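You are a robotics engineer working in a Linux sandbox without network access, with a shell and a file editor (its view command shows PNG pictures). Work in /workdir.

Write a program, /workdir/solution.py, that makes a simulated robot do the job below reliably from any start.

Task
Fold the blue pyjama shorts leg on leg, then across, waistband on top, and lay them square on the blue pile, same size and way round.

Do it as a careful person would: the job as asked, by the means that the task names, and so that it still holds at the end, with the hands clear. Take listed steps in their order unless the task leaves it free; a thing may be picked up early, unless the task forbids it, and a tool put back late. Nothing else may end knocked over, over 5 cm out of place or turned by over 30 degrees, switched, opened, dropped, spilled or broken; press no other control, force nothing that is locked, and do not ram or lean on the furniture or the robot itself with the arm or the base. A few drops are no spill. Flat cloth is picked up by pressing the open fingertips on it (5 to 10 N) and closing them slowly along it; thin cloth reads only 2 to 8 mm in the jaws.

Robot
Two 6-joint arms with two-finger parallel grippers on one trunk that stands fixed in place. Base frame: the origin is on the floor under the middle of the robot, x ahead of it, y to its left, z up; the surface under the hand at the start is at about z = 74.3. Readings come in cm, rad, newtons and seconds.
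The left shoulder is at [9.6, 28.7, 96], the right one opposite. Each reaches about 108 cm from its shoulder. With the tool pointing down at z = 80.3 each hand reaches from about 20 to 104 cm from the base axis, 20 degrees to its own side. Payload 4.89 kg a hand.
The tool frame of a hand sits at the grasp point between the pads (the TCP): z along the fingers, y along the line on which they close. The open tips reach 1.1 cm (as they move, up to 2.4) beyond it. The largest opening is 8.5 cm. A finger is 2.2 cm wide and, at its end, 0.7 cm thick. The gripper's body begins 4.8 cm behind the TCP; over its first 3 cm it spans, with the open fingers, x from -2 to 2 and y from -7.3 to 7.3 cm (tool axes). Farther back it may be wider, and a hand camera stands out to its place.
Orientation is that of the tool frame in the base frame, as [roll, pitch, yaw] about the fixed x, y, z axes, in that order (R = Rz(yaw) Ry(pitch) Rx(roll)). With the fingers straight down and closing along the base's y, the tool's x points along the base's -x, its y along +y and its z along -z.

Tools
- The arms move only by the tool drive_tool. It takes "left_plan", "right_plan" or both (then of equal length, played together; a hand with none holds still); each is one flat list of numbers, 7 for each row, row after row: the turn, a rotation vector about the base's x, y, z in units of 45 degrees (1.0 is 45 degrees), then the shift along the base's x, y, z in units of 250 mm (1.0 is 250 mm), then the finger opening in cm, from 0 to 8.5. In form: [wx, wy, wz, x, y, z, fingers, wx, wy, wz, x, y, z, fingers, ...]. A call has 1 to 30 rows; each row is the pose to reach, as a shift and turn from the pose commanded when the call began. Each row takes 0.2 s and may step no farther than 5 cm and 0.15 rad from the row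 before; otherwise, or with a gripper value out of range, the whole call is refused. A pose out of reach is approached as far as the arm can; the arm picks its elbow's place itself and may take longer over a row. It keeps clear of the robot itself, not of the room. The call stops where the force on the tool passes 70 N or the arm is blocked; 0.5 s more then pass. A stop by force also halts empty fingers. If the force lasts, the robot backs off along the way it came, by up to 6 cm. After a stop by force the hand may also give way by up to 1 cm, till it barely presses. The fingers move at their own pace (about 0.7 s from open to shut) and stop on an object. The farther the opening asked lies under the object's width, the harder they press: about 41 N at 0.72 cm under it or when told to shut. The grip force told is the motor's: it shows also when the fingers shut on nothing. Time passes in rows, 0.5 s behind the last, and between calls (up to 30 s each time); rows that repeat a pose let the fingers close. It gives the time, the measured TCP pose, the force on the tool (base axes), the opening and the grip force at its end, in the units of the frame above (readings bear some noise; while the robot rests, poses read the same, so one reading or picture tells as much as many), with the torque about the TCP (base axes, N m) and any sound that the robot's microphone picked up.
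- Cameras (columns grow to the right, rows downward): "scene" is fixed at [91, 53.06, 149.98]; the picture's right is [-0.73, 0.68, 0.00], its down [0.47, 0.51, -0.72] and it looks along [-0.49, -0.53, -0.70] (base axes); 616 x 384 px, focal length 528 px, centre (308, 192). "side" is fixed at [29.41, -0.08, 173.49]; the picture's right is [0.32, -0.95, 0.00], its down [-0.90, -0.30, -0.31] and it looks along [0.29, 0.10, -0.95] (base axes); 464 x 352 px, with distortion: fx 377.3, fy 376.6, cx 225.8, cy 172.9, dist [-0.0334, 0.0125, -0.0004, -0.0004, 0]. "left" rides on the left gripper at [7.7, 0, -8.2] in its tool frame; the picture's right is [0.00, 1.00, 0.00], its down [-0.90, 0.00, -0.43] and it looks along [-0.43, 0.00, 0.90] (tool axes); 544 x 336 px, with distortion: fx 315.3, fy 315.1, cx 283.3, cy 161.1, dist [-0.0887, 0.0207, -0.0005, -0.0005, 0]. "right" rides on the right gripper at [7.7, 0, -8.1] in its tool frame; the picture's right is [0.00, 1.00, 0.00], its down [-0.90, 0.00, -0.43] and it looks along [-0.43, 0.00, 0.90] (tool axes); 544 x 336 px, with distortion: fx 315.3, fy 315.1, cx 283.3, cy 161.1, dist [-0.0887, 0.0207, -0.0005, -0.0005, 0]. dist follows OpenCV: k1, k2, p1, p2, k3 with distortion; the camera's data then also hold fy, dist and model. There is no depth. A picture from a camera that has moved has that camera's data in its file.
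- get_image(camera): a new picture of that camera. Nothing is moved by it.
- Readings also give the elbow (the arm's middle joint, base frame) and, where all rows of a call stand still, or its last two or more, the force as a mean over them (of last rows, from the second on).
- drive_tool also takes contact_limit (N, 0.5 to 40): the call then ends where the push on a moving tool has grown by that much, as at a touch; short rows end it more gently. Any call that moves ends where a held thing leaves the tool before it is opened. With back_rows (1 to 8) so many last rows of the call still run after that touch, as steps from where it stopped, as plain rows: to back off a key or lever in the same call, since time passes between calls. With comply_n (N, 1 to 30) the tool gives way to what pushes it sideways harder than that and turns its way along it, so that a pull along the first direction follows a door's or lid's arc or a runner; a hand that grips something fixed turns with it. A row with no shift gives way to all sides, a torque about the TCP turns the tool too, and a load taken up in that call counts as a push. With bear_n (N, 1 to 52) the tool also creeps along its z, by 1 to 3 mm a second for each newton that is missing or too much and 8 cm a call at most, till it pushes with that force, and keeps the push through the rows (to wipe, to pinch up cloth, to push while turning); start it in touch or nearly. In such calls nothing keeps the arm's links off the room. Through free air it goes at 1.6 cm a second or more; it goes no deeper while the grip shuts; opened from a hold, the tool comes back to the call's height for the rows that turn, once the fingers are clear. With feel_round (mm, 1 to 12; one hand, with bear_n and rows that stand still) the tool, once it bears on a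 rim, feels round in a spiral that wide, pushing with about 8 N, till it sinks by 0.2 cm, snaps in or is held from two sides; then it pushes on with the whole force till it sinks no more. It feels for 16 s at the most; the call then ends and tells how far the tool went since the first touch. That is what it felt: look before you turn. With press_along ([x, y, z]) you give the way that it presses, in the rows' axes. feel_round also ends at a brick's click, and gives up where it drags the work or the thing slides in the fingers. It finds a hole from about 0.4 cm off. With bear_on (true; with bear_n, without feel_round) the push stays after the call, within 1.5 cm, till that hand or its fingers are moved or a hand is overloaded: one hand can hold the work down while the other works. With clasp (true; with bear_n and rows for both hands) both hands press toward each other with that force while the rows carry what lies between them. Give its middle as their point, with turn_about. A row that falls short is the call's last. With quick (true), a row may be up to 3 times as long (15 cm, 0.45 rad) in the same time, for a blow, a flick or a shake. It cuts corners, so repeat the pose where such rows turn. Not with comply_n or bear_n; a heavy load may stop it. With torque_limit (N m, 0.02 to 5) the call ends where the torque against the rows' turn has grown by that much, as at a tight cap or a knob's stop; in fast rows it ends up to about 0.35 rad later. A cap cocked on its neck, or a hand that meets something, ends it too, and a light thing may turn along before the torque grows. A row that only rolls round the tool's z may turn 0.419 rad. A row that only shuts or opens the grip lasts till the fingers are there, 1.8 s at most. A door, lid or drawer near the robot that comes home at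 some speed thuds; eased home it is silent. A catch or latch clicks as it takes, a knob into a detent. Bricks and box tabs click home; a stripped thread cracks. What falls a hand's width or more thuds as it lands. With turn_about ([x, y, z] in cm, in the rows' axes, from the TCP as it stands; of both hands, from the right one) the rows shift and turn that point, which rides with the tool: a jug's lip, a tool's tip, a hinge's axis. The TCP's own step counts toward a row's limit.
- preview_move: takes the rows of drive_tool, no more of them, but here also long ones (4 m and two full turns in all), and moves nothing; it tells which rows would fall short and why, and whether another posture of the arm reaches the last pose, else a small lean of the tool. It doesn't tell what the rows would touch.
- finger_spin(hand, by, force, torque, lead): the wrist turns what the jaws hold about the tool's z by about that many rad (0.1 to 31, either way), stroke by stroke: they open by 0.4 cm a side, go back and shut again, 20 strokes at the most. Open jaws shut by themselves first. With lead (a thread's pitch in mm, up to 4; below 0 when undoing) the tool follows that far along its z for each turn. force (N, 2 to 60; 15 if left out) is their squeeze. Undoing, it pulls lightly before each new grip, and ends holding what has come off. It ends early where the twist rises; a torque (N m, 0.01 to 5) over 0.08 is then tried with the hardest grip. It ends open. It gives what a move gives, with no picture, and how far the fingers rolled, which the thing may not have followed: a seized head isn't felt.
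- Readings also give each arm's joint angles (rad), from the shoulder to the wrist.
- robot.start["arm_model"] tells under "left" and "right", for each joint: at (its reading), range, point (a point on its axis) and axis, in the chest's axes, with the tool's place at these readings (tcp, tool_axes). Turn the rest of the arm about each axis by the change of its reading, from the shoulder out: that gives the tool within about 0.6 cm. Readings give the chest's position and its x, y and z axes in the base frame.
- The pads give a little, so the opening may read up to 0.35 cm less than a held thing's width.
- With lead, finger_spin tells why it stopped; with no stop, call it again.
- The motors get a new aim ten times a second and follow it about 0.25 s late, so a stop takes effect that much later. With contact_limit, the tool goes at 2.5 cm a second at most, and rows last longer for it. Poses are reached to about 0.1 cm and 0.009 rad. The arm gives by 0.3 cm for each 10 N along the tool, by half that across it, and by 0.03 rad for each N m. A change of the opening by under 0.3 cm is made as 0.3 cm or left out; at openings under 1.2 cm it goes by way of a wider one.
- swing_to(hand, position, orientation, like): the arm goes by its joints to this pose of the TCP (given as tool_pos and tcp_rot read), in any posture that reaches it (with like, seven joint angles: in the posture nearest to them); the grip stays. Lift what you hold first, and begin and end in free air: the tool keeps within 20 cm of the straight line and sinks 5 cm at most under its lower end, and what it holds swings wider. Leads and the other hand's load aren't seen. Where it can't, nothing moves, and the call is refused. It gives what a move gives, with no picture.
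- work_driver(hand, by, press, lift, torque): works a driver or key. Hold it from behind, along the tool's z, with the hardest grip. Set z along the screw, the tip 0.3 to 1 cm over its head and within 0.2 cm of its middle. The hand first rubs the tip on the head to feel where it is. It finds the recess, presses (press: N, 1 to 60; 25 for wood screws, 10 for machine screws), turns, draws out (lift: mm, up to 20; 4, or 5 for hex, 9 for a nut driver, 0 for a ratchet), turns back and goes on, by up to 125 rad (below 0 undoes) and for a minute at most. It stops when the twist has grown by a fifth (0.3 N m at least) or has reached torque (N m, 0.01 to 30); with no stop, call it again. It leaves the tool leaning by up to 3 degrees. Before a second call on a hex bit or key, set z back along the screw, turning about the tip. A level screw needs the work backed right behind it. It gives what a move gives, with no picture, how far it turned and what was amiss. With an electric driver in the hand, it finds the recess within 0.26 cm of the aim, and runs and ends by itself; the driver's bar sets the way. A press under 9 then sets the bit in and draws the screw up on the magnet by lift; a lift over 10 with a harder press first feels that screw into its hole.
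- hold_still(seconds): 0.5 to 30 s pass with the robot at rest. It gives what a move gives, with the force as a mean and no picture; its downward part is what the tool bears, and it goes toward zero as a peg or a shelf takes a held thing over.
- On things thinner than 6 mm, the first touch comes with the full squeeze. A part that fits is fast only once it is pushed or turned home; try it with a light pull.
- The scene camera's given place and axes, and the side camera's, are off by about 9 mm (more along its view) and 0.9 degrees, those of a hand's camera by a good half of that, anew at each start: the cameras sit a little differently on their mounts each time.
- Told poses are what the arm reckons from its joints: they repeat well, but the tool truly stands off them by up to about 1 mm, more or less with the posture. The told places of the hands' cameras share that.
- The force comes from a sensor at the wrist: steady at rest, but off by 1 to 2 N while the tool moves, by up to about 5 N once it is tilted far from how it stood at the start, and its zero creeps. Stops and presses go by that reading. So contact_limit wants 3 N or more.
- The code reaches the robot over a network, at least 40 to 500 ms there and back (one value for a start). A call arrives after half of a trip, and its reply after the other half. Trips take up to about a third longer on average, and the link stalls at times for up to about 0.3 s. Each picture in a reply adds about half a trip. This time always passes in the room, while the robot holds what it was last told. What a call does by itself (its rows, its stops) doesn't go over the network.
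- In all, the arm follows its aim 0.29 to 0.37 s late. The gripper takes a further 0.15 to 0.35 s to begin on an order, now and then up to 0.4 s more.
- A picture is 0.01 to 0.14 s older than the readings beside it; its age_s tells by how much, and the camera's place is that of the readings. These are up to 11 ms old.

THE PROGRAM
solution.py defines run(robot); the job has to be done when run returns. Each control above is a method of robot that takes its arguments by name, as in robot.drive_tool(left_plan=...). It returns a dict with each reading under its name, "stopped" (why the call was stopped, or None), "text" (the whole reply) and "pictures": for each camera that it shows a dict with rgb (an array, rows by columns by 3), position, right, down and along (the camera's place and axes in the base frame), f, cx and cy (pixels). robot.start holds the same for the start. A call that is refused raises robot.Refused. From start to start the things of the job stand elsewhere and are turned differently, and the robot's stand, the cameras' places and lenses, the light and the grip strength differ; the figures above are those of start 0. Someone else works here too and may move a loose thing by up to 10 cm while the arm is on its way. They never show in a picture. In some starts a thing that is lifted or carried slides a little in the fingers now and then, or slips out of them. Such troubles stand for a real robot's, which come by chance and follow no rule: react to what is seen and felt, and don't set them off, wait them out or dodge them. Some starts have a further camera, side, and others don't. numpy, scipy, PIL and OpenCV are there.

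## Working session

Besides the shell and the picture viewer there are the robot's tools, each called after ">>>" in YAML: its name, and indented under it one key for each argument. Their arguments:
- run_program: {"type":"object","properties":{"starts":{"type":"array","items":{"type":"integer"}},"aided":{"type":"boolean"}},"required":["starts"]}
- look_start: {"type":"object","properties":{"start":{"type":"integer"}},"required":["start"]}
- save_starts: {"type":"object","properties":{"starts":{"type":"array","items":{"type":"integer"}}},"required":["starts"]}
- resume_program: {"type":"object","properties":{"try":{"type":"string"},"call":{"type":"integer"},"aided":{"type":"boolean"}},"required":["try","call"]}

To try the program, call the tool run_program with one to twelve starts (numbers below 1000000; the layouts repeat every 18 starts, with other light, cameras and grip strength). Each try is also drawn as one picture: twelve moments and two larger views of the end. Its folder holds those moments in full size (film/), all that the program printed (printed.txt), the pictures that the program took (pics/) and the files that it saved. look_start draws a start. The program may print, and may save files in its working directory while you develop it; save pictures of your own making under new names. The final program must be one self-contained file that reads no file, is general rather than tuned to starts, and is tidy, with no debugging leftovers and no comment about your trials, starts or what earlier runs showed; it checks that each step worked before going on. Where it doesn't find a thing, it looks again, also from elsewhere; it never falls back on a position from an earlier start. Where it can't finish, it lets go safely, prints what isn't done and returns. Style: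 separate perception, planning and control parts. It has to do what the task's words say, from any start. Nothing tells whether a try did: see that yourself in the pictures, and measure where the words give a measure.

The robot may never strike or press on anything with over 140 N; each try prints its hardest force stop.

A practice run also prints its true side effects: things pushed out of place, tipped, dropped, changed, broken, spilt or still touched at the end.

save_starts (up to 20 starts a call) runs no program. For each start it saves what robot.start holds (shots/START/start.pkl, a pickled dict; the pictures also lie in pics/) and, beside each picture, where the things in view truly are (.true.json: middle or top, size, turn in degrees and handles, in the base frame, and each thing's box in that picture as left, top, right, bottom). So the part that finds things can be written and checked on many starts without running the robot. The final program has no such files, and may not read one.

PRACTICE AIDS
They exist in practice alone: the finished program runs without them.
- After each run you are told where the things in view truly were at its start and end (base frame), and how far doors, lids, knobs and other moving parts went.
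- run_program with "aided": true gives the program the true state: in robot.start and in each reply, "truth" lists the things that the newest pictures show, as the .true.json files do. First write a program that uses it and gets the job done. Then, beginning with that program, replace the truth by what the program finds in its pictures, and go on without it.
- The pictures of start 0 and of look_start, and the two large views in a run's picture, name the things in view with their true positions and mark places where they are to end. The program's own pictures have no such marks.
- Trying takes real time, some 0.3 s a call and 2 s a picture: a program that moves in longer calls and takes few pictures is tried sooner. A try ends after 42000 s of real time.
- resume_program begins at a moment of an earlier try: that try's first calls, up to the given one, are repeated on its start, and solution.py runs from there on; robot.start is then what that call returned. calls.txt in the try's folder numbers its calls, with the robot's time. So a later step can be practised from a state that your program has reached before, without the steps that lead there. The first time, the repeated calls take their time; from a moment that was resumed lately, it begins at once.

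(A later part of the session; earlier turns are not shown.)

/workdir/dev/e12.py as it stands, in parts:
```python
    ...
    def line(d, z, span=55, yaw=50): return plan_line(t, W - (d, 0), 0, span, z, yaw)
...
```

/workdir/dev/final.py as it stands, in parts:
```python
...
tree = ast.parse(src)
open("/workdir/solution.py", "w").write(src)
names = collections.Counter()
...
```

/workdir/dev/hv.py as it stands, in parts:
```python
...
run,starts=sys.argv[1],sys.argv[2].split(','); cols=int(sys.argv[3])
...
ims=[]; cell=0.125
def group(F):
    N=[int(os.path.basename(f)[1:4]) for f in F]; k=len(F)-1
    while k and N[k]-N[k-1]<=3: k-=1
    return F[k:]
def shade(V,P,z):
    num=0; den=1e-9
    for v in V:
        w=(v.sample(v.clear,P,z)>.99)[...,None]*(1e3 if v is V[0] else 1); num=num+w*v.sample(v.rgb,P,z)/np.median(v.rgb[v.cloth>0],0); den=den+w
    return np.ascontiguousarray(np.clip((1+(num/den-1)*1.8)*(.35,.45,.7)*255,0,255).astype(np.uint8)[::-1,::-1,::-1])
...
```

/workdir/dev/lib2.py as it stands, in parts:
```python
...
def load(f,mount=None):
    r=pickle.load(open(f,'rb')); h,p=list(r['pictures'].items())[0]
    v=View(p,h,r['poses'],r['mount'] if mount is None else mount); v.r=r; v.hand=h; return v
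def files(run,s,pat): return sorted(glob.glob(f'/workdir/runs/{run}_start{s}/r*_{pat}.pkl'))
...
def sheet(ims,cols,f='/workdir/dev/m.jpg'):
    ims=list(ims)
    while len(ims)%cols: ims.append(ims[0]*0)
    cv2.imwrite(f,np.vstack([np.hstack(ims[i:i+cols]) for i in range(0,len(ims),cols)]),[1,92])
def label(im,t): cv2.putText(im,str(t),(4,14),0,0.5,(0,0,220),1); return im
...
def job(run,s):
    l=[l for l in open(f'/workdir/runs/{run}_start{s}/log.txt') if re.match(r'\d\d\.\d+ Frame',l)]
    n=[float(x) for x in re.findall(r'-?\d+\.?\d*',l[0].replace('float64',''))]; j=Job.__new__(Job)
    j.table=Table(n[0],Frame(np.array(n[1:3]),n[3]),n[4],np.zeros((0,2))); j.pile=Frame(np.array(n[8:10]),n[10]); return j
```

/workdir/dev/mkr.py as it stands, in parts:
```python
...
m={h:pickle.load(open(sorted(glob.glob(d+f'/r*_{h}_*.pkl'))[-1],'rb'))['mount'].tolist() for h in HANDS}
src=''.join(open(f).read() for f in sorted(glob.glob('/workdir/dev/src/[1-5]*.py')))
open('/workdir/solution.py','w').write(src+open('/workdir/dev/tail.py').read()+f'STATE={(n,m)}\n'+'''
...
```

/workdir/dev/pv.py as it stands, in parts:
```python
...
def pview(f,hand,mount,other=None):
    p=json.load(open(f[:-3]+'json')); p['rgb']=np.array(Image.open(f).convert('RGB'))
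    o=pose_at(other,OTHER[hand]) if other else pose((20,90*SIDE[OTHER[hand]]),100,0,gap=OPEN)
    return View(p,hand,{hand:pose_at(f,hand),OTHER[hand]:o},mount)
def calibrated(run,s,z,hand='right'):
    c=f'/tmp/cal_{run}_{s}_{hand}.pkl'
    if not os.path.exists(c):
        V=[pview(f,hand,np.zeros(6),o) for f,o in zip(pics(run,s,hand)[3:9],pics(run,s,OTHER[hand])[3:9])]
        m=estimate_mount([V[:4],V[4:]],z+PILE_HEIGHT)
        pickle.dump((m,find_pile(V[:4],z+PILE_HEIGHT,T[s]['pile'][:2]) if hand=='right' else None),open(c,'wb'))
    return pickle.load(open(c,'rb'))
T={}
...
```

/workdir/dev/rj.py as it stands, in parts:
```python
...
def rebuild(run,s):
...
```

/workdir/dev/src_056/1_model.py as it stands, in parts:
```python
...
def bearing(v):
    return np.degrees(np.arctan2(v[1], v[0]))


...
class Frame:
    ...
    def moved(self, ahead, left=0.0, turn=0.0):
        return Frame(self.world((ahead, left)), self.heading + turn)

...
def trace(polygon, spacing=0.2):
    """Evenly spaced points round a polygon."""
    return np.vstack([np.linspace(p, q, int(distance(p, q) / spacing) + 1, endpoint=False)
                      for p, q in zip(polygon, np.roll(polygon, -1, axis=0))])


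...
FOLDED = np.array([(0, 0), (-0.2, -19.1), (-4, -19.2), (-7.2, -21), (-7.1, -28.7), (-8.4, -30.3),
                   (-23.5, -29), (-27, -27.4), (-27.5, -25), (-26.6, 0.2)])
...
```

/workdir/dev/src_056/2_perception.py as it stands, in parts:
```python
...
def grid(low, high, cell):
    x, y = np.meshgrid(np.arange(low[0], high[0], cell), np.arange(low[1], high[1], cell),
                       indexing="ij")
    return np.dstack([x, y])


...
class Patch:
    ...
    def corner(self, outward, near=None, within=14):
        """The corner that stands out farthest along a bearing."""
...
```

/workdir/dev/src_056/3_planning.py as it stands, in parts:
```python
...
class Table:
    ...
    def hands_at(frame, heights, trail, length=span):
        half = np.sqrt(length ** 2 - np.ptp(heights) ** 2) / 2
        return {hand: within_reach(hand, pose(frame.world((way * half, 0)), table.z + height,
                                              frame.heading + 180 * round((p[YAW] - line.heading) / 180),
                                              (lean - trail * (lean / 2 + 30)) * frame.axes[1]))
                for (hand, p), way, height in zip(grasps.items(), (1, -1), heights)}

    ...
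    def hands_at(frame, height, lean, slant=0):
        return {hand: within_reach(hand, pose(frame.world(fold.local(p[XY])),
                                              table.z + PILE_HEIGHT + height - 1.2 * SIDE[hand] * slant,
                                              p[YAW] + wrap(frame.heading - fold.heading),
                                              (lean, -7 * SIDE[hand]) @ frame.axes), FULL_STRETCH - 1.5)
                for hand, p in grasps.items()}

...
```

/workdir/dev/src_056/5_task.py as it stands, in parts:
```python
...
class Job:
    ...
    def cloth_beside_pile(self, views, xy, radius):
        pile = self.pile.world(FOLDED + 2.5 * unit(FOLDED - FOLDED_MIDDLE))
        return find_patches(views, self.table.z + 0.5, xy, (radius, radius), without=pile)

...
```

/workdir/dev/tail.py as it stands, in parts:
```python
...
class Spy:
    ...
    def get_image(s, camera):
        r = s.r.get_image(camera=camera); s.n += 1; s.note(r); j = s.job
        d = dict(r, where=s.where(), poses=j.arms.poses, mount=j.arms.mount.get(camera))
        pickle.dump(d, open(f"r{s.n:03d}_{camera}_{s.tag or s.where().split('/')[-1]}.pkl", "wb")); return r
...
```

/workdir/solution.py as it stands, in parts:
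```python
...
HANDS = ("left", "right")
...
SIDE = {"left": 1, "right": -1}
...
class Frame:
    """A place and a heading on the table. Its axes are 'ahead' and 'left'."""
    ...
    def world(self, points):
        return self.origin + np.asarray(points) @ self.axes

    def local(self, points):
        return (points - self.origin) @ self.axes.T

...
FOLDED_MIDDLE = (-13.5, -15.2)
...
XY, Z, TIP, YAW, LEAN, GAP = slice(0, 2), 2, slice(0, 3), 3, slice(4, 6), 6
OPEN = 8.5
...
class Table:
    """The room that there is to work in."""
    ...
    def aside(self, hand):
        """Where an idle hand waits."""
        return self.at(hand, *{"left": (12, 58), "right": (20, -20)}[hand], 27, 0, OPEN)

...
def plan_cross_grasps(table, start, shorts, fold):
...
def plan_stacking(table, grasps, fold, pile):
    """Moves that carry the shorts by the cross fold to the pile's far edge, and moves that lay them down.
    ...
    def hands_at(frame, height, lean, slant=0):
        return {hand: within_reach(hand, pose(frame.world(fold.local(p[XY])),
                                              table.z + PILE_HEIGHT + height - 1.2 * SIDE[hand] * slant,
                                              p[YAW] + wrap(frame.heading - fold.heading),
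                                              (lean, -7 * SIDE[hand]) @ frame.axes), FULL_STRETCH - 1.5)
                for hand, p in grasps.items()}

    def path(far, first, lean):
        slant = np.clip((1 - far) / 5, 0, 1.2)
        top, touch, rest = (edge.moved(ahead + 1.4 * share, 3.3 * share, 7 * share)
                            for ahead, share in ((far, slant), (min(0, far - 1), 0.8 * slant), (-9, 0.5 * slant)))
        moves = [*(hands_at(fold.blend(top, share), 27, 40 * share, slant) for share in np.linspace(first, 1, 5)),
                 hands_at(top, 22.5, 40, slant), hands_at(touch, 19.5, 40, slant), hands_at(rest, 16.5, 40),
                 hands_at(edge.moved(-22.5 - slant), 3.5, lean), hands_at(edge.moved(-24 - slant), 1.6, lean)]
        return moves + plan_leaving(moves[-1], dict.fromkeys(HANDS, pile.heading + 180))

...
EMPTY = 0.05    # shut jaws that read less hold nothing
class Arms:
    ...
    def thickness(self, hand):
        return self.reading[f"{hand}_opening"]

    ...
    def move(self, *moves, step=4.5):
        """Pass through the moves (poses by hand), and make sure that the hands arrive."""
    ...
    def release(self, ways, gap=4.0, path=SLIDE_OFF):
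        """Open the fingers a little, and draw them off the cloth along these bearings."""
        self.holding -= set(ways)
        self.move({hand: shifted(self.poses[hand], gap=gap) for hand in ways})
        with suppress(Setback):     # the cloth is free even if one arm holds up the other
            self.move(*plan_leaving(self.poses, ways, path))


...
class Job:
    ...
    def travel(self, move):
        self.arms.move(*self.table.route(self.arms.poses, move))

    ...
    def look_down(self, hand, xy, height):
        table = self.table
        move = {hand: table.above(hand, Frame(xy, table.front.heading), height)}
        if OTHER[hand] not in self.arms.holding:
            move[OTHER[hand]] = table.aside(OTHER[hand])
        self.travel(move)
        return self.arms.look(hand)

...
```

```bash
cd /workdir/dev; grep get_image ../runs/056_start1133/calls.txt | tail -5; sed -n 143,168p ../runs/056_start1133/calls.txt | tr '\n' ';'
cat > mk17.py <<'EOF'
# mk17.py run start 1 'code' : resume experiment on the stacking
from rj import *
s=starts[0]; j=rebuild(run,s); t=j.table
F=lambda f:f'Frame(np.array({f.origin.tolist()}),{float(f.heading)})'
hover,g=plan_cross_grasps(t,j.start,j.shorts,j.fold); D=lambda m:'{'+','.join(f'"{h}":np.array({p.tolist()})' for h,p in m.items())+'}'
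src=''.join(open(f).read() for f in sorted(glob.glob('/workdir/dev/src/[1-5]*.py')))
for a,b in (('- 1.2 * SIDE[hand] * slant','- TILT * SIDE[hand] * slant'),('3.3 * share, 7 * share','LEFT * share, TURN * share')):
    assert a in src; src=src.replace(a,b)
open('/workdir/solution.py','w').write(src+f'''
log = print
TILT, LEFT, TURN, PINCH = 1.2, 3.3, 7, False
def run(robot):
    j = Job(robot); arms = j.arms
    if "left_tool_pos" not in arms.reading: arms.reading = robot.hold_still(seconds=0.5)
    j.table = table = Table({t.z}, {F(t.front)}, {t.depth}, np.array({t.plants[::5].round(1).tolist()})); j.pile = {F(j.pile)}; fold = {F(j.fold)}
    for h in HANDS:
        w = arms.thickness(h); arms.gap[h] = 0.0 if w < 1.3 else min(w, OPEN)
        if EMPTY < w < 1.3: arms.holding.add(h)
    def tell(what):
        t = next((t for c in ("scene", "right", "left") for t in robot.get_image(camera=c).get("truth") or [] if "own_corners" in t), None)
        q = lambda P: [[*j.pile.local(np.array(p[:2])).round(1).tolist(), round(p[2] - table.z, 1)] for p in P]
        if t: print(what, q(t["own_corners"]), q([t["neck"]]), q(t["corners"]) if what == "E" else "")
    print("jaws", [arms.thickness(h) for h in HANDS])
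    carry, lay = plan_stacking(table, arms.poses, fold, j.pile)
    print("top", [[np.r_[j.pile.local(p[XY]), p[Z] - table.z].round(1).tolist() for p in m.values()] for m in lay[:2]])
    arms.move(*carry, step=3.5); tell("carried")
    arms.move(*lay, step=3)
    arms.release(dict.fromkeys(HANDS, j.pile.heading + 180), gap=2.5)
    j.travel({{"left": table.aside("left")}})
    j.look_down("right", j.pile.world(FOLDED_MIDDLE) + (-3, 0), 50); tell("E")
'''+'\n'.join(sys.argv[4:])+'\n')
EOF
python mk17.py 056 1133 1 'TILT=2.2'
```

```text
125 214.6 s get_image
144 257.9 s get_image
146 261.1 s get_image
192 347.6 s get_image
194 349.2 s get_image
143 257.8 s drive_tool;144 257.9 s get_image;145 261.0 s drive_tool;146 261.1 s get_image;147 264.6 s drive_tool;148 266.0 s drive_tool;149 267.3 s drive_tool;150 268.3 s drive_tool;151 269.2 s drive_tool;152 272.8 s drive_tool;153 278.5 s drive_tool;154 286.0 s drive_tool;155 290.5 s drive_tool;156 296.3 s drive_tool;157 298.5 s drive_tool;158 302.3 s drive_tool;159 305.6 s drive_tool;160 306.9 s drive_tool;161 308.5 s drive_tool;162 309.4 s drive_tool;163 310.4 s drive_tool;164 311.6 s drive_tool;165 312.9 s drive_tool;166 314.3 s drive_tool;167 315.8 s drive_tool;168 316.8 s drive_tool;
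```

```bash
cd /workdir; for s in 2069 2087; do grep -E "cross:|pat_flat" runs/053_start$s/log.txt | head -14 | sed 's/do\/new\/fold_on_to_pile\///' | cut -c1-70; done; sed -n 140,158p runs/056_start1128/calls.txt | tr '\n' ';'
```

```text
139 t=270 cross:move n=15 | l [76.98 12.97 87.86] F[0.2 1.1 0.2] w8.5 
140 t=272 cross:take_line/pinch/press/move n=4 | l [77.07 13.   77.82]
141 t=273 cross:take_line/pinch/press/move n=3 | l [77.07 13.06 75.99]
142 t=274 cross:take_line/pinch/press/move n=1 | l [77.17 13.07 75.79]
143 t=275 cross:take_line/pinch/press/move n=1 | l [77.17 13.03 75.68]
144 t=276 cross:take_line/pinch/press/move n=1 | l [77.17 13.04 75.66]
145 t=278 cross:take_line/pinch n=6 | l [77.06 13.   77.1 ] F[0.7 1.  
146 t=281 cross:take_line/pinch n=1 | l [77.1  12.95 77.14] F[-1.8  1.
147 t=288 cross:move n=27 | l [ 89.87 -25.74 103.42] F[ 0.9 -6.7  3.2]
148 t=293 cross:move n=19 | l [ 69.76 -25.73  80.88] F[ 1.5 -1.2  3.8]
149 t=294 cross:release/move n=1 | l [ 69.76 -25.7   80.79] F[0.2 0.1 
150 t=297 cross:release/move n=7 | l [ 67.69 -25.26  90.11] F[0.1 0.4 
151 t=301 :do/pat_flat/travel/move n=14 | l [ 67.05  36.29 102.48] F[ 
152 t=305 :do/pat_flat/move n=13 | r [ 92.54 -31.5   91.13] F[0.  0.1 
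146 t=252 cross:move n=14 | l [75.1  12.63 87.76] F[-0.2  0.1 -0.3] w8
147 t=255 cross:take_line/pinch/press/move n=4 | l [75.04 12.85 77.71]
148 t=256 cross:take_line/pinch/press/move n=3 | l [75.19 12.85 75.71]
149 t=257 cross:take_line/pinch/press/move n=1 | l [75.23 12.87 75.51]
150 t=258 cross:take_line/pinch/press/move n=1 | l [75.28 12.87 75.46]
151 t=260 cross:take_line/pinch n=6 | l [75.24 12.82 76.91] F[ 0.8 -0.
152 t=261 cross:take_line/pinch n=1 | l [75.31 12.81 77.1 ] F[ 1.6 -0.
153 t=269 cross:move n=28 | l [ 90.09 -25.4  103.19] F[ 1.1 -7.9  0.1]
154 t=274 cross:move n=19 | l [ 70.2  -25.06  80.83] F[ 0.3 -4.9  1.9]
155 t=276 cross:release/move n=1 | l [ 70.24 -25.09  80.98] F[-0.2 -0.
156 t=278 cross:release/move n=7 | l [ 68.13 -24.59  89.98] F[-0.4  0.
157 t=282 :do/pat_flat/travel/move n=14 | l [ 66.36  35.59 102.37] F[ 
158 t=285 :do/pat_flat/move n=12 | r [ 92.58 -31.63  91.  ] F[-0.2  0.
159 t=286 :do/pat_flat/press/move n=3 | r [ 92.64 -31.72  82.2 ] F[-0.
140 267.8 s drive_tool;141 268.0 s get_image;142 271.8 s drive_tool;143 272.0 s get_image;144 276.6 s drive_tool;145 278.2 s drive_tool;146 279.6 s drive_tool;147 280.6 s drive_tool;148 281.6 s drive_tool;149 284.0 s drive_tool;150 285.6 s drive_tool;151 292.2 s drive_tool;152 297.2 s drive_tool;153 299.1 s drive_tool;154 301.2 s drive_tool;155 304.9 s drive_tool;156 308.1 s drive_tool;157 309.5 s drive_tool;158 311.1 s drive_tool;
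```

>>> resume_program:
  try: "056_start1133"
  call: 153
  aided: true

```text
start 1133: the program ran to its end; ended at 303 s after 9 calls; force stops 0; side effects: none; picture: runs/057_start1133/film.png
truly, at the start (base frame, cm): blue pyjama shorts middle [74.1, 1.3, 76.8], its own corners (two of the hem, then the upper outer ends) [[78.1, 8.3, 74.3], [75.7, -9.2, 74.3], [73.8, 2.4, 76.2], [76.9, 2.9, 76.9]], the middle of its top edge [79.3, 7.6, 76.6], 21% lying open; folded pyjama shorts middle [80.2, -40.3, 76.6], turned -98.0 degrees; folded pyjama shorts middle [78.2, -39.8, 74.9], turned -101.0 degrees
truly, at the end (base frame, cm): blue pyjama shorts middle [78.8, -37.7, 78.5], its own corners (two of the hem, then the upper outer ends) [[84.8, -52.2, 77.5], [80.3, -52.5, 77.5], [91.7, -45.2, 78.8], [91.3, -43.3, 77.5]], the middle of its top edge [95.0, -30.7, 77.7], 30% lying open; folded pyjama shorts middle [80.2, -40.3, 76.6], turned -98.0 degrees; folded pyjama shorts middle [78.2, -39.8, 74.9], turned -101.0 degrees
jaws [0.84, 0.59]
top [[[-3.7, 0.1, 23.3], [-1.6, -21.5, 27.7]], [[-4.7, -0.5, 20.3], [-3.1, -22.1, 24.7]]]
carried [[-1.7, -24.6, 13.7], [-7.1, -26.0, 14.8], [3.2, -17.6, 9.2], [-0.2, -16.7, 7.3]] [[0.4, -4.5, 5.2]] 
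E [[-7.3, -26.5, 3.4], [-11.7, -27.4, 3.4], [-1.4, -18.6, 4.7], [-2.1, -16.8, 3.4]] [[-0.3, -3.7, 3.6]] [[-6.3, -27.4, 3.8], [-0.1, -1.9, 3.7], [-26.9, -0.4, 4.7], [-27.3, -27.2, 5.5]]
```

```bash
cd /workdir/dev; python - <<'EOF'
s=open('mk17.py').read()
s=s.replace("for a,b in (","for a,b in (('(-9, 0.5 * slant)','(-9, REST * slant)'),")
s=s.replace("TILT, LEFT, TURN, PINCH = 1.2, 3.3, 7, False","TILT, LEFT, TURN, REST = 1.2, 3.3, 7, 0.5")
open('mk17.py','w').write(s)
EOF
python mk17.py 056 1133 1 'REST=-0.3'
```

```text
(no output)
```

>>> resume_program:
  try: "056_start1133"
  call: 153
  aided: true

```text
start 1133: the program ran to its end; ended at 302 s after 9 calls; force stops 0; side effects: none; picture: runs/058_start1133/film.png
truly, at the start (base frame, cm): blue pyjama shorts middle [74.1, 1.3, 76.8], its own corners (two of the hem, then the upper outer ends) [[78.1, 8.3, 74.3], [75.7, -9.2, 74.3], [73.8, 2.4, 76.2], [76.9, 2.9, 76.9]], the middle of its top edge [79.3, 7.6, 76.6], 21% lying open; folded pyjama shorts middle [80.2, -40.3, 76.6], turned -98.0 degrees; folded pyjama shorts middle [78.2, -39.8, 74.9], turned -101.0 degrees
truly, at the end (base frame, cm): blue pyjama shorts middle [78.8, -37.8, 78.5], its own corners (two of the hem, then the upper outer ends) [[84.2, -52.7, 77.5], [80.8, -52.4, 77.8], [91.6, -45.1, 78.8], [91.9, -41.9, 77.5]], the middle of its top edge [94.4, -29.0, 77.6], 30% lying open; folded pyjama shorts middle [80.2, -40.3, 76.6], turned -98.0 degrees; folded pyjama shorts middle [78.2, -39.8, 74.9], turned -101.0 degrees
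jaws [0.84, 0.59]
top [[[-3.7, 0.1, 24.3], [-1.6, -21.5, 26.7]], [[-4.7, -0.5, 21.3], [-3.1, -22.1, 23.7]]]
carried [[-1.8, -23.9, 12.6], [-6.5, -26.2, 13.7], [3.6, -15.5, 8.7], [0.4, -14.3, 6.8]] [[1.4, -2.3, 6.3]] 
E [[-7.8, -27.1, 3.4], [-11.2, -27.3, 3.7], [-1.6, -18.5, 4.7], [-1.7, -15.3, 3.4]] [[-1.1, -2.2, 3.5]] [[-6.7, -27.9, 3.7], [-1.3, -0.3, 4.1], [-26.9, -0.5, 4.6], [-27.4, -27.1, 5.5]]
```

```bash
cd /workdir/dev; python - <<'EOF'
s=open('mk17.py').read()
s=s.replace("for a,b in (","for a,b in (('(min(0, far - 1), 0.8 * slant)','(min(0, far - BACK), MID * slant)'),('hands_at(touch, 19.5, 40, slant)','hands_at(touch, HIGH, 40, MID * slant)'),")
s=s.replace("'(-9, REST * slant)'","'(AT, REST * slant)'")
s=s.replace("TILT, LEFT, TURN, REST = 1.2, 3.3, 7, 0.5","TILT, LEFT, TURN, REST, BACK, MID, HIGH, AT = 1.2, 3.3, 7, 0.5, 1, 0.8, 19.5, -9")
open('mk17.py','w').write(s)
EOF
python mk17.py 056 1133 1 'REST=-0.4; BACK=4; MID=0; HIGH=19.5; AT=-11'
```

```text
(no output)
```

>>> resume_program:
  try: "056_start1133"
  call: 153
  aided: true

```text
start 1133: the program ran to its end; ended at 302 s after 9 calls; force stops 0; side effects: none; picture: runs/059_start1133/film.png
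truly, at the start (base frame, cm): blue pyjama shorts middle [74.1, 1.3, 76.8], its own corners (two of the hem, then the upper outer ends) [[78.1, 8.3, 74.3], [75.7, -9.2, 74.3], [73.8, 2.4, 76.2], [76.9, 2.9, 76.9]], the middle of its top edge [79.3, 7.6, 76.6], 21% lying open; folded pyjama shorts middle [80.2, -40.3, 76.6], turned -98.0 degrees; folded pyjama shorts middle [78.2, -39.8, 74.9], turned -101.0 degrees
truly, at the end (base frame, cm): blue pyjama shorts middle [78.3, -37.9, 78.5], its own corners (two of the hem, then the upper outer ends) [[83.7, -52.7, 77.5], [77.5, -53.5, 77.5], [91.5, -45.4, 78.9], [92.7, -42.6, 77.5]], the middle of its top edge [95.2, -29.8, 77.8], 31% lying open; folded pyjama shorts middle [80.2, -40.3, 76.6], turned -98.0 degrees; folded pyjama shorts middle [78.2, -39.8, 74.9], turned -101.0 degrees
jaws [0.84, 0.59]
top [[[-3.7, 0.1, 24.3], [-1.6, -21.5, 26.7]], [[-7.7, -3.0, 22.5], [-8.3, -24.7, 22.5]]]
carried [[-2.3, -23.9, 12.6], [-7.0, -26.2, 13.8], [2.9, -15.5, 8.6], [-0.4, -14.4, 6.7]] [[0.8, -2.4, 6.2]] 
E [[-8.3, -27.1, 3.4], [-14.3, -28.8, 3.4], [-1.6, -18.8, 4.8], [-0.8, -15.9, 3.4]] [[-0.2, -2.8, 3.7]] [[-7.1, -28.0, 3.5], [-0.1, -1.0, 4.4], [-26.9, -0.5, 5.1], [-26.9, -28.1, 3.5]]
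```

```bash
cd /workdir/dev; cat > t37.py <<'EOF'
import sys; sys.argv=['','053','all','1']
from hv import *
for run in ('045','053'):
  for d in sorted(glob.glob(f'/workdir/runs/{run}_*'),key=lambda d:int(d.split('start')[1])%18):
    s=d.split('start')[1]; E=files(run,s,'right_end')
    if not E: continue
    j=job(run,s); r=pickle.load(open(E[-1],'rb')); t=next(t for t in r['truth'] if 'own_corners' in t)
    V=[load(f) for f in group(files(run,s,'left_halve'))]; p=j.cloth_beside_pile(V,V[0].eye[:2],70)[0]
    a,b=(p.corner(10+u).tip for u in (45,135)); lf=Frame(a,bearing(a-b)); hem=lf.local(p.corner(lf.heading-135).tip)
    L=[l for l in open(d+'/log.txt') if l.startswith('# halving')][-1].split()[2:]
    print(run,s,int(s)%18,L,'w',np.ptp(lf.local(p.edge)[:,1]).round(1),'hem',hem.round(1),'end',j.pile.local(np.array(t['own_corners'])[:2,:2]).round(1).tolist(),'C',j.pile.local(np.array(t['corners'])[:,:2])[:,1].round(1),t.get('size'))
EOF
python t37.py
```

```text
045 2020 4 ['left', '35', '0'] w 29.1 hem [-47.9 -27.7] end [[-6.5, -28.9], [-15.4, -27.5]] C [-28.7 -28.9   1.5  -1.5] None
045 2021 5 ['left', '10', '20'] w 29.0 hem [-47.2 -27.4] end [[-5.8, -25.4], [-7.0, -28.7]] C [-27.8 -30.   -0.9  -0.6] None
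045 2024 8 ['left', '-1', '0'] w 29.5 hem [-47.9 -27.3] end [[-7.8, -26.8], [-7.7, -30.5]] C [-28.6 -30.5  -1.3  -0.2] None
045 2025 9 ['left', '-2', '20'] w 29.0 hem [-47. -27.] end [[-6.5, -28.5], [-9.1, -30.6]] C [-27.9 -28.4  -0.5  -0.2] None
045 2027 11 ['left', '16', '0'] w 28.3 hem [-49.4 -24.4] end [[-8.2, -29.4], [-8.3, -28.7]] C [-27.6 -30.8  -0.4  -0.5] None
045 2028 12 ['left', '0', '40'] w 30.2 hem [-45.4 -28.7] end [[-6.3, -26.0], [-10.5, -29.2]] C [-27.3 -27.4  -0.4  -0.5] None
045 2030 14 ['left', '-2', '0'] w 29.0 hem [-48.2 -25.9] end [[-7.3, -27.1], [-9.1, -29.9]] C [-28.1 -27.9   0.2  -0.6] None
045 2032 16 ['left', '0', '60'] w 27.6 hem [-49. -25.] end [[-8.2, -28.6], [-10.8, -26.8]] C [-29.7  -0.3  -1.9 -27.2] None
045 2050 16 ['left', '11', '60'] w 28.8 hem [-47.5 -26.9] end [[-7.4, -27.2], [-8.3, -28.6]] C [-27.1  -0.6  -1.2 -28.2] None
045 2051 17 ['left', '31', '0'] w 27.9 hem [-48.5 -24.9] end [[-9.5, -30.3], [-10.4, -25.8]] C [-30.7  -1.   -1.2 -28.1] None
045 2033 17 ['left', '26', '0'] w 29.1 hem [-47.2 -27.5] end [[-4.8, -25.1], [-7.8, -27.6]] C [-25.3  -0.5  -0.7 -28.1] None
053 2034 0 ['left', '-2', '60'] w 28.7 hem [-47.6 -26.9] end [[-7.2, -28.2], [-9.8, -29.9]] C [-28.9  -0.9  -1.  -27.1] None
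053 2035 1 ['left', '-2', '40'] w 29.2 hem [-48.  -27.2] end [[-6.3, -26.8], [-8.3, -30.3]] C [-30.3  -1.1  -0.6 -28.1] None
053 2036 2 ['left', '1', '0'] w 28.9 hem [-47.5 -26.5] end [[-8.2, -28.1], [-9.5, -30.2]] C [-27.7 -28.4  -0.8  -0.5] None
053 2056 4 ['left', '25', '0'] w 28.1 hem [-48.4 -26.3] end [[-9.0, -29.1], [-11.1, -28.9]] C [-27.3 -29.1  -0.8  -1. ] None
053 2074 4 ['left', '33', '0'] w 28.9 hem [-47.9 -26.1] end [[-6.5, -27.2], [-11.5, -29.0]] C [-29.1 -28.1  -0.5  -1.3] None
053 2040 6 ['left', '10', '0'] w 28.8 hem [-46.3 -27.9] end [[-9.2, -29.3], [-11.3, -30.0]] C [-27.6 -29.6   0.8  -0.2] None
053 2046 12 ['left', '9', '0'] w 28.5 hem [-48.7 -26.7] end [[-9.7, -24.9], [-6.2, -29.4]] C [-26.6 -29.4   0.3  -2.1] None
053 2047 13 ['left', '-5', '20'] w 26.6 hem [-47.5 -25. ] end [[-8.8, -29.9], [-11.6, -29.6]] C [-26.6 -30.8  -1.4  -0.3] None
053 2068 16 ['left', '2', '60'] w 28.6 hem [-48.8 -26. ] end [[-9.2, -27.3], [-7.9, -30.1]] C [-30.1  -1.2  -0.4 -27.5] None
053 2087 17 ['left', '19', '20'] w 29.3 hem [-48.  -26.9] end [[-6.4, -25.0], [-9.3, -28.4]] C [-25.8  -0.6  -0.3 -27.9] None
053 2069 17 ['left', '20', '20'] w 29.0 hem [-46.5 -27.4] end [[-8.7, -27.2], [-11.0, -26.7]] C [-28.5 -27.6   0.8  -2.3] None
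```

```bash
cd /workdir/dev; python - <<'EOF'
s=open('mk17.py').read()
s=s.replace('''    print("jaws"''','''    j.pile = j.pile.moved(0, ASIDE)\n    print("jaws"''').replace("log = print\n","log = print; ASIDE = 0\n")
open('mk17.py','w').write(s)
EOF
python mk17.py 056 1133 1 'ASIDE=42; PILE_HEIGHT=0.0'
```

```text
(no output)
```

>>> resume_program:
  try: "056_start1133"
  call: 153
  aided: true

```text
start 1133: the program ran to its end; ended at 299 s after 9 calls; force stops 0; side effects: none; picture: runs/060_start1133/film.png
truly, at the start (base frame, cm): blue pyjama shorts middle [74.1, 1.3, 76.8], its own corners (two of the hem, then the upper outer ends) [[78.1, 8.3, 74.3], [75.7, -9.2, 74.3], [73.8, 2.4, 76.2], [76.9, 2.9, 76.9]], the middle of its top edge [79.3, 7.6, 76.6], 21% lying open; folded pyjama shorts middle [80.2, -40.3, 76.6], turned -98.0 degrees; folded pyjama shorts middle [78.2, -39.8, 74.9], turned -101.0 degrees
truly, at the end (base frame, cm): blue pyjama shorts middle [85.6, 3.5, 75.3], its own corners (two of the hem, then the upper outer ends) [[90.7, -11.5, 74.3], [86.1, -12.0, 74.3], [98.6, -3.8, 76.0], [99.4, -2.2, 74.3]], the middle of its top edge [102.1, 11.3, 74.7], 31% lying open
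jaws [0.84, 0.59]
top [[[4.3, -3.3, 22.5], [3.7, -25.0, 22.5]], [[0.3, -3.2, 19.5], [-0.3, -24.9, 19.5]]]
carried [[2.2, -26.5, 8.3], [-0.9, -29.6, 9.4], [8.0, -18.3, 4.5], [5.0, -16.5, 3.0]] [[7.6, -4.4, 3.2]] 
E [[-7.3, -27.4, 0.2], [-11.8, -28.5, 0.2], [-0.6, -18.6, 1.9], [-0.0, -16.9, 0.2]] [[0.7, -3.2, 0.6]] [[-6.3, -28.2, 0.5], [0.9, -1.3, 0.9], [-26.0, -0.5, 1.9], [-26.6, -27.4, 2.9]]
```

```bash
cd /workdir/dev; cat > t38.py <<'EOF'
import sys; sys.argv=['','053','all','1']
from hv import *
def rot(d,n):
    t=open(d+'/text.txt').read().split(f'--- {n}\n')[1].split('---')[0]; o=[]
    for h in HANDS:
        e=[float(x) for x in re.search(h+r'_tcp_rot: \[(.*?)\]',t).group(1).split(',')]
        o.append(int(np.degrees(np.arccos(-Rotation.from_euler('xyz',e).as_matrix()[2,2]))))
    return o
for run in ('045','053'):
  for d in sorted(glob.glob(f'/workdir/runs/{run}_*'),key=lambda d:int(d.split('start')[1])%18):
    s=d.split('start')[1]; E=files(run,s,'right_end')
    if not E: continue
    j=job(run,s); r=pickle.load(open(E[-1],'rb')); t=next(t for t in r['truth'] if 'own_corners' in t); L=open(d+'/log.txt').readlines(); out=[]
    for tag in ('halve:','cross:'):
        i=[i for i,l in enumerate(L) if tag in l and 'pinch n=1' in l][-1]; nxt=next(l for l in L[i+1:] if tag in l)
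        out.append(f"{tag} w{re.findall(r' w([\d.]+)',nxt)} lean{rot(d,L[i].split()[0])}".replace("'",""))
    print(run,s,int(s)%18,*out,j.pile.local(np.array(t['own_corners'])[:2,:2]).round(1).tolist(),'neck',j.pile.local(np.array(t['neck'])[:2]).round(1))
EOF
python t38.py
```

```text
045 2020 4 halve: w[0.43, 0.31] lean[20, 10] cross: w[0.77, 0.55] lean[0, 30] [[-6.5, -28.9], [-15.4, -27.5]] neck [-0.7  1.4]
045 2021 5 halve: w[0.77, 0.35] lean[9, 0] cross: w[0.8, 0.9] lean[0, 0] [[-5.8, -25.4], [-7.0, -28.7]] neck [ 0.5 -0.9]
045 2024 8 halve: w[0.55, 0.36] lean[0, 0] cross: w[0.61, 0.65] lean[0, 0] [[-7.8, -26.8], [-7.7, -30.5]] neck [-0.6 -1.4]
045 2025 9 halve: w[0.66, 0.38] lean[0, 0] cross: w[1.05, 0.77] lean[0, 0] [[-6.5, -28.5], [-9.1, -30.6]] neck [-0.1 -1.2]
045 2027 11 halve: w[0.63, 0.36] lean[9, 0] cross: w[0.69, 0.69] lean[0, 0] [[-8.2, -29.4], [-8.3, -28.7]] neck [-0.7 -1.4]
045 2028 12 halve: w[0.65, 0.4] lean[9, 0] cross: w[0.68, 0.84] lean[0, 0] [[-6.3, -26.0], [-10.5, -29.2]] neck [-0.7 -1.2]
045 2030 14 halve: w[0.44, 0.32] lean[0, 0] cross: w[0.71, 0.67] lean[0, 0] [[-7.3, -27.1], [-9.1, -29.9]] neck [-0.7 -0.1]
045 2032 16 halve: w[0.64, 0.4] lean[19, 10] cross: w[0.56, 0.6] lean[0, 0] [[-8.2, -28.6], [-10.8, -26.8]] neck [-0.5 -3.8]
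045 2050 16 halve: w[0.56, 0.31] lean[20, 10] cross: w[0.65, 0.71] lean[0, 0] [[-7.4, -27.2], [-8.3, -28.6]] neck [-0.9 -2.6]
045 2051 17 halve: w[0.55, 0.33] lean[20, 0] cross: w[0.65, 0.72] lean[0, 0] [[-9.5, -30.3], [-10.4, -25.8]] neck [-2. -1.]
045 2033 17 halve: w[0.68, 0.49] lean[20, 0] cross: w[0.81, 1.0] lean[0, 0] [[-4.8, -25.1], [-7.8, -27.6]] neck [-1.4 -0.6]
053 2034 0 halve: w[0.73, 0.36] lean[0, 0] cross: w[0.63, 0.69] lean[0, 0] [[-7.2, -28.2], [-9.8, -29.9]] neck [-0.1 -0.9]
053 2035 1 halve: w[0.64, 0.4] lean[0, 0] cross: w[0.52, 0.6] lean[0, 0] [[-6.3, -26.8], [-8.3, -30.3]] neck [ 0.3 -1.2]
053 2036 2 halve: w[0.64, 0.35] lean[0, 0] cross: w[0.67, 0.8] lean[0, 0] [[-8.2, -28.1], [-9.5, -30.2]] neck [-1.5 -2.6]
053 2056 4 halve: w[0.76, 0.36] lean[20, 0] cross: w[0.64, 0.64] lean[0, 0] [[-9.0, -29.1], [-11.1, -28.9]] neck [ 0.  -1.1]
053 2074 4 halve: w[0.39, 0.39] lean[30, 19] cross: w[0.69, 0.48] lean[0, 20] [[-6.5, -27.2], [-11.5, -29.0]] neck [ 1.4 -0.5]
053 2040 6 halve: w[0.43, 0.36] lean[10, 0] cross: w[0.69, 0.73] lean[0, 0] [[-9.2, -29.3], [-11.3, -30.0]] neck [-1.6 -0.2]
053 2046 12 halve: w[0.44, 0.36] lean[10, 0] cross: w[0.73, 0.73] lean[0, 0] [[-9.7, -24.9], [-6.2, -29.4]] neck [-1.6 -0.8]
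053 2047 13 halve: w[0.41, 0.41] lean[0, 0] cross: w[0.63, 0.59] lean[0, 0] [[-8.8, -29.9], [-11.6, -29.6]] neck [-0.3 -2. ]
053 2068 16 halve: w[0.67, 0.37] lean[19, 10] cross: w[0.67, 0.81] lean[0, 0] [[-9.2, -27.3], [-7.9, -30.1]] neck [-0.3 -1.2]
053 2087 17 halve: w[0.6, 0.43] lean[19, 0] cross: w[0.67, 0.67] lean[0, 0] [[-6.4, -25.0], [-9.3, -28.4]] neck [-0.8 -0.6]
053 2069 17 halve: w[0.45, 0.66] lean[20, 9] cross: w[0.88, 0.73] lean[0, 0] [[-8.7, -27.2], [-11.0, -26.7]] neck [-1.4 -0.8]
```

```bash
cd /workdir/dev; cat > rv.py <<'EOF'
# rv.py baserun start cols run,run..: end views of resume experiments
from pv import *
s=starts[0]; z=T[s]['pile'][2]-2.45; m,pile=calibrated(run,s,z); cell=.075; ims=[]
for r in sys.argv[4].split(','):
    F=[f for f in sorted(glob.glob(f'/workdir/runs/{r}_start{s}/pics/*_right.png'))]; v=pview(F[-2 if r==run else -1],'right',m); fr=pile.moved(0,42*(r=='060'))
    hi=np.array((4,4)); o=shade([v],fr.world(grid((-31,-34),hi,cell)),z+4.2-3.1*(r=='060')); px=lambda q:np.int32((hi-np.array(q))/cell)[...,::-1]
    for q in trace(FOLDED,1.0): cv2.circle(o,tuple(map(int,px(q))),1,(0,0,255),-1)
    for a in (-3,-9,-17,-24):
        for b in (*range(-3,3),*range(-32,-26)): cv2.line(o,tuple(map(int,px((a,b)))),tuple(map(int,px((a-(.7 if b%5==0 else .3),b)))),(0,255,255),1)
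    ims.append(label(o,r))
sheet(ims,cols)
EOF
python rv.py 056 1133 3 056,057,058,059,060
```

```text
(no output)
```

View /workdir/dev/m.jpg

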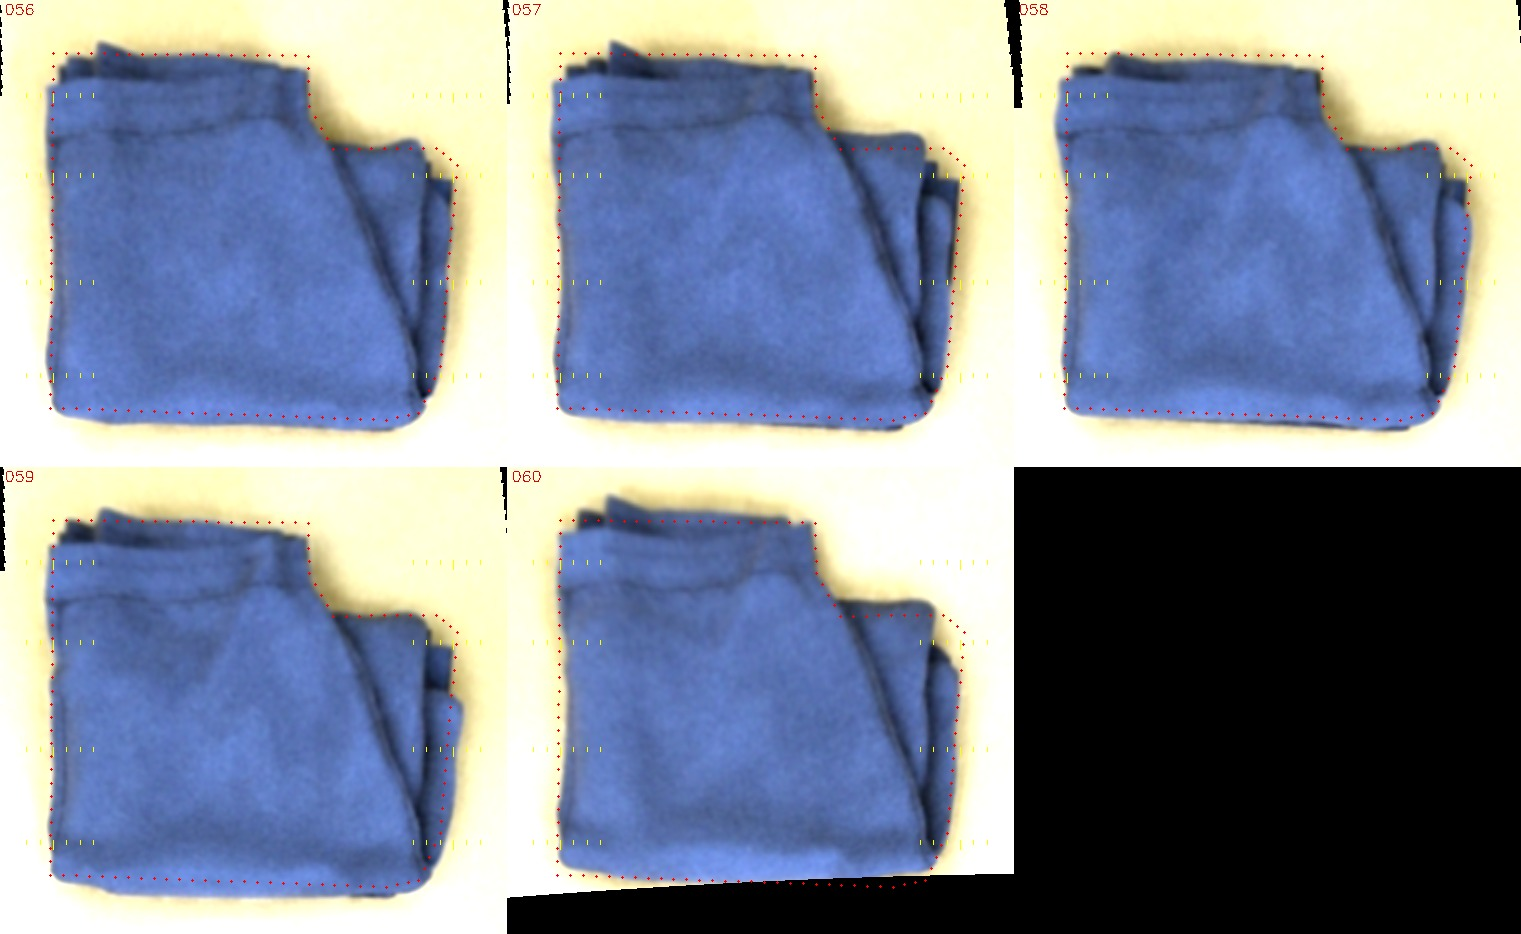

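```bash
cd /workdir/dev; python final.py; cmp ../solution.py sol_056.py && echo same
```

```text
unused def run
1433 lines; longest 120
[]
same
```

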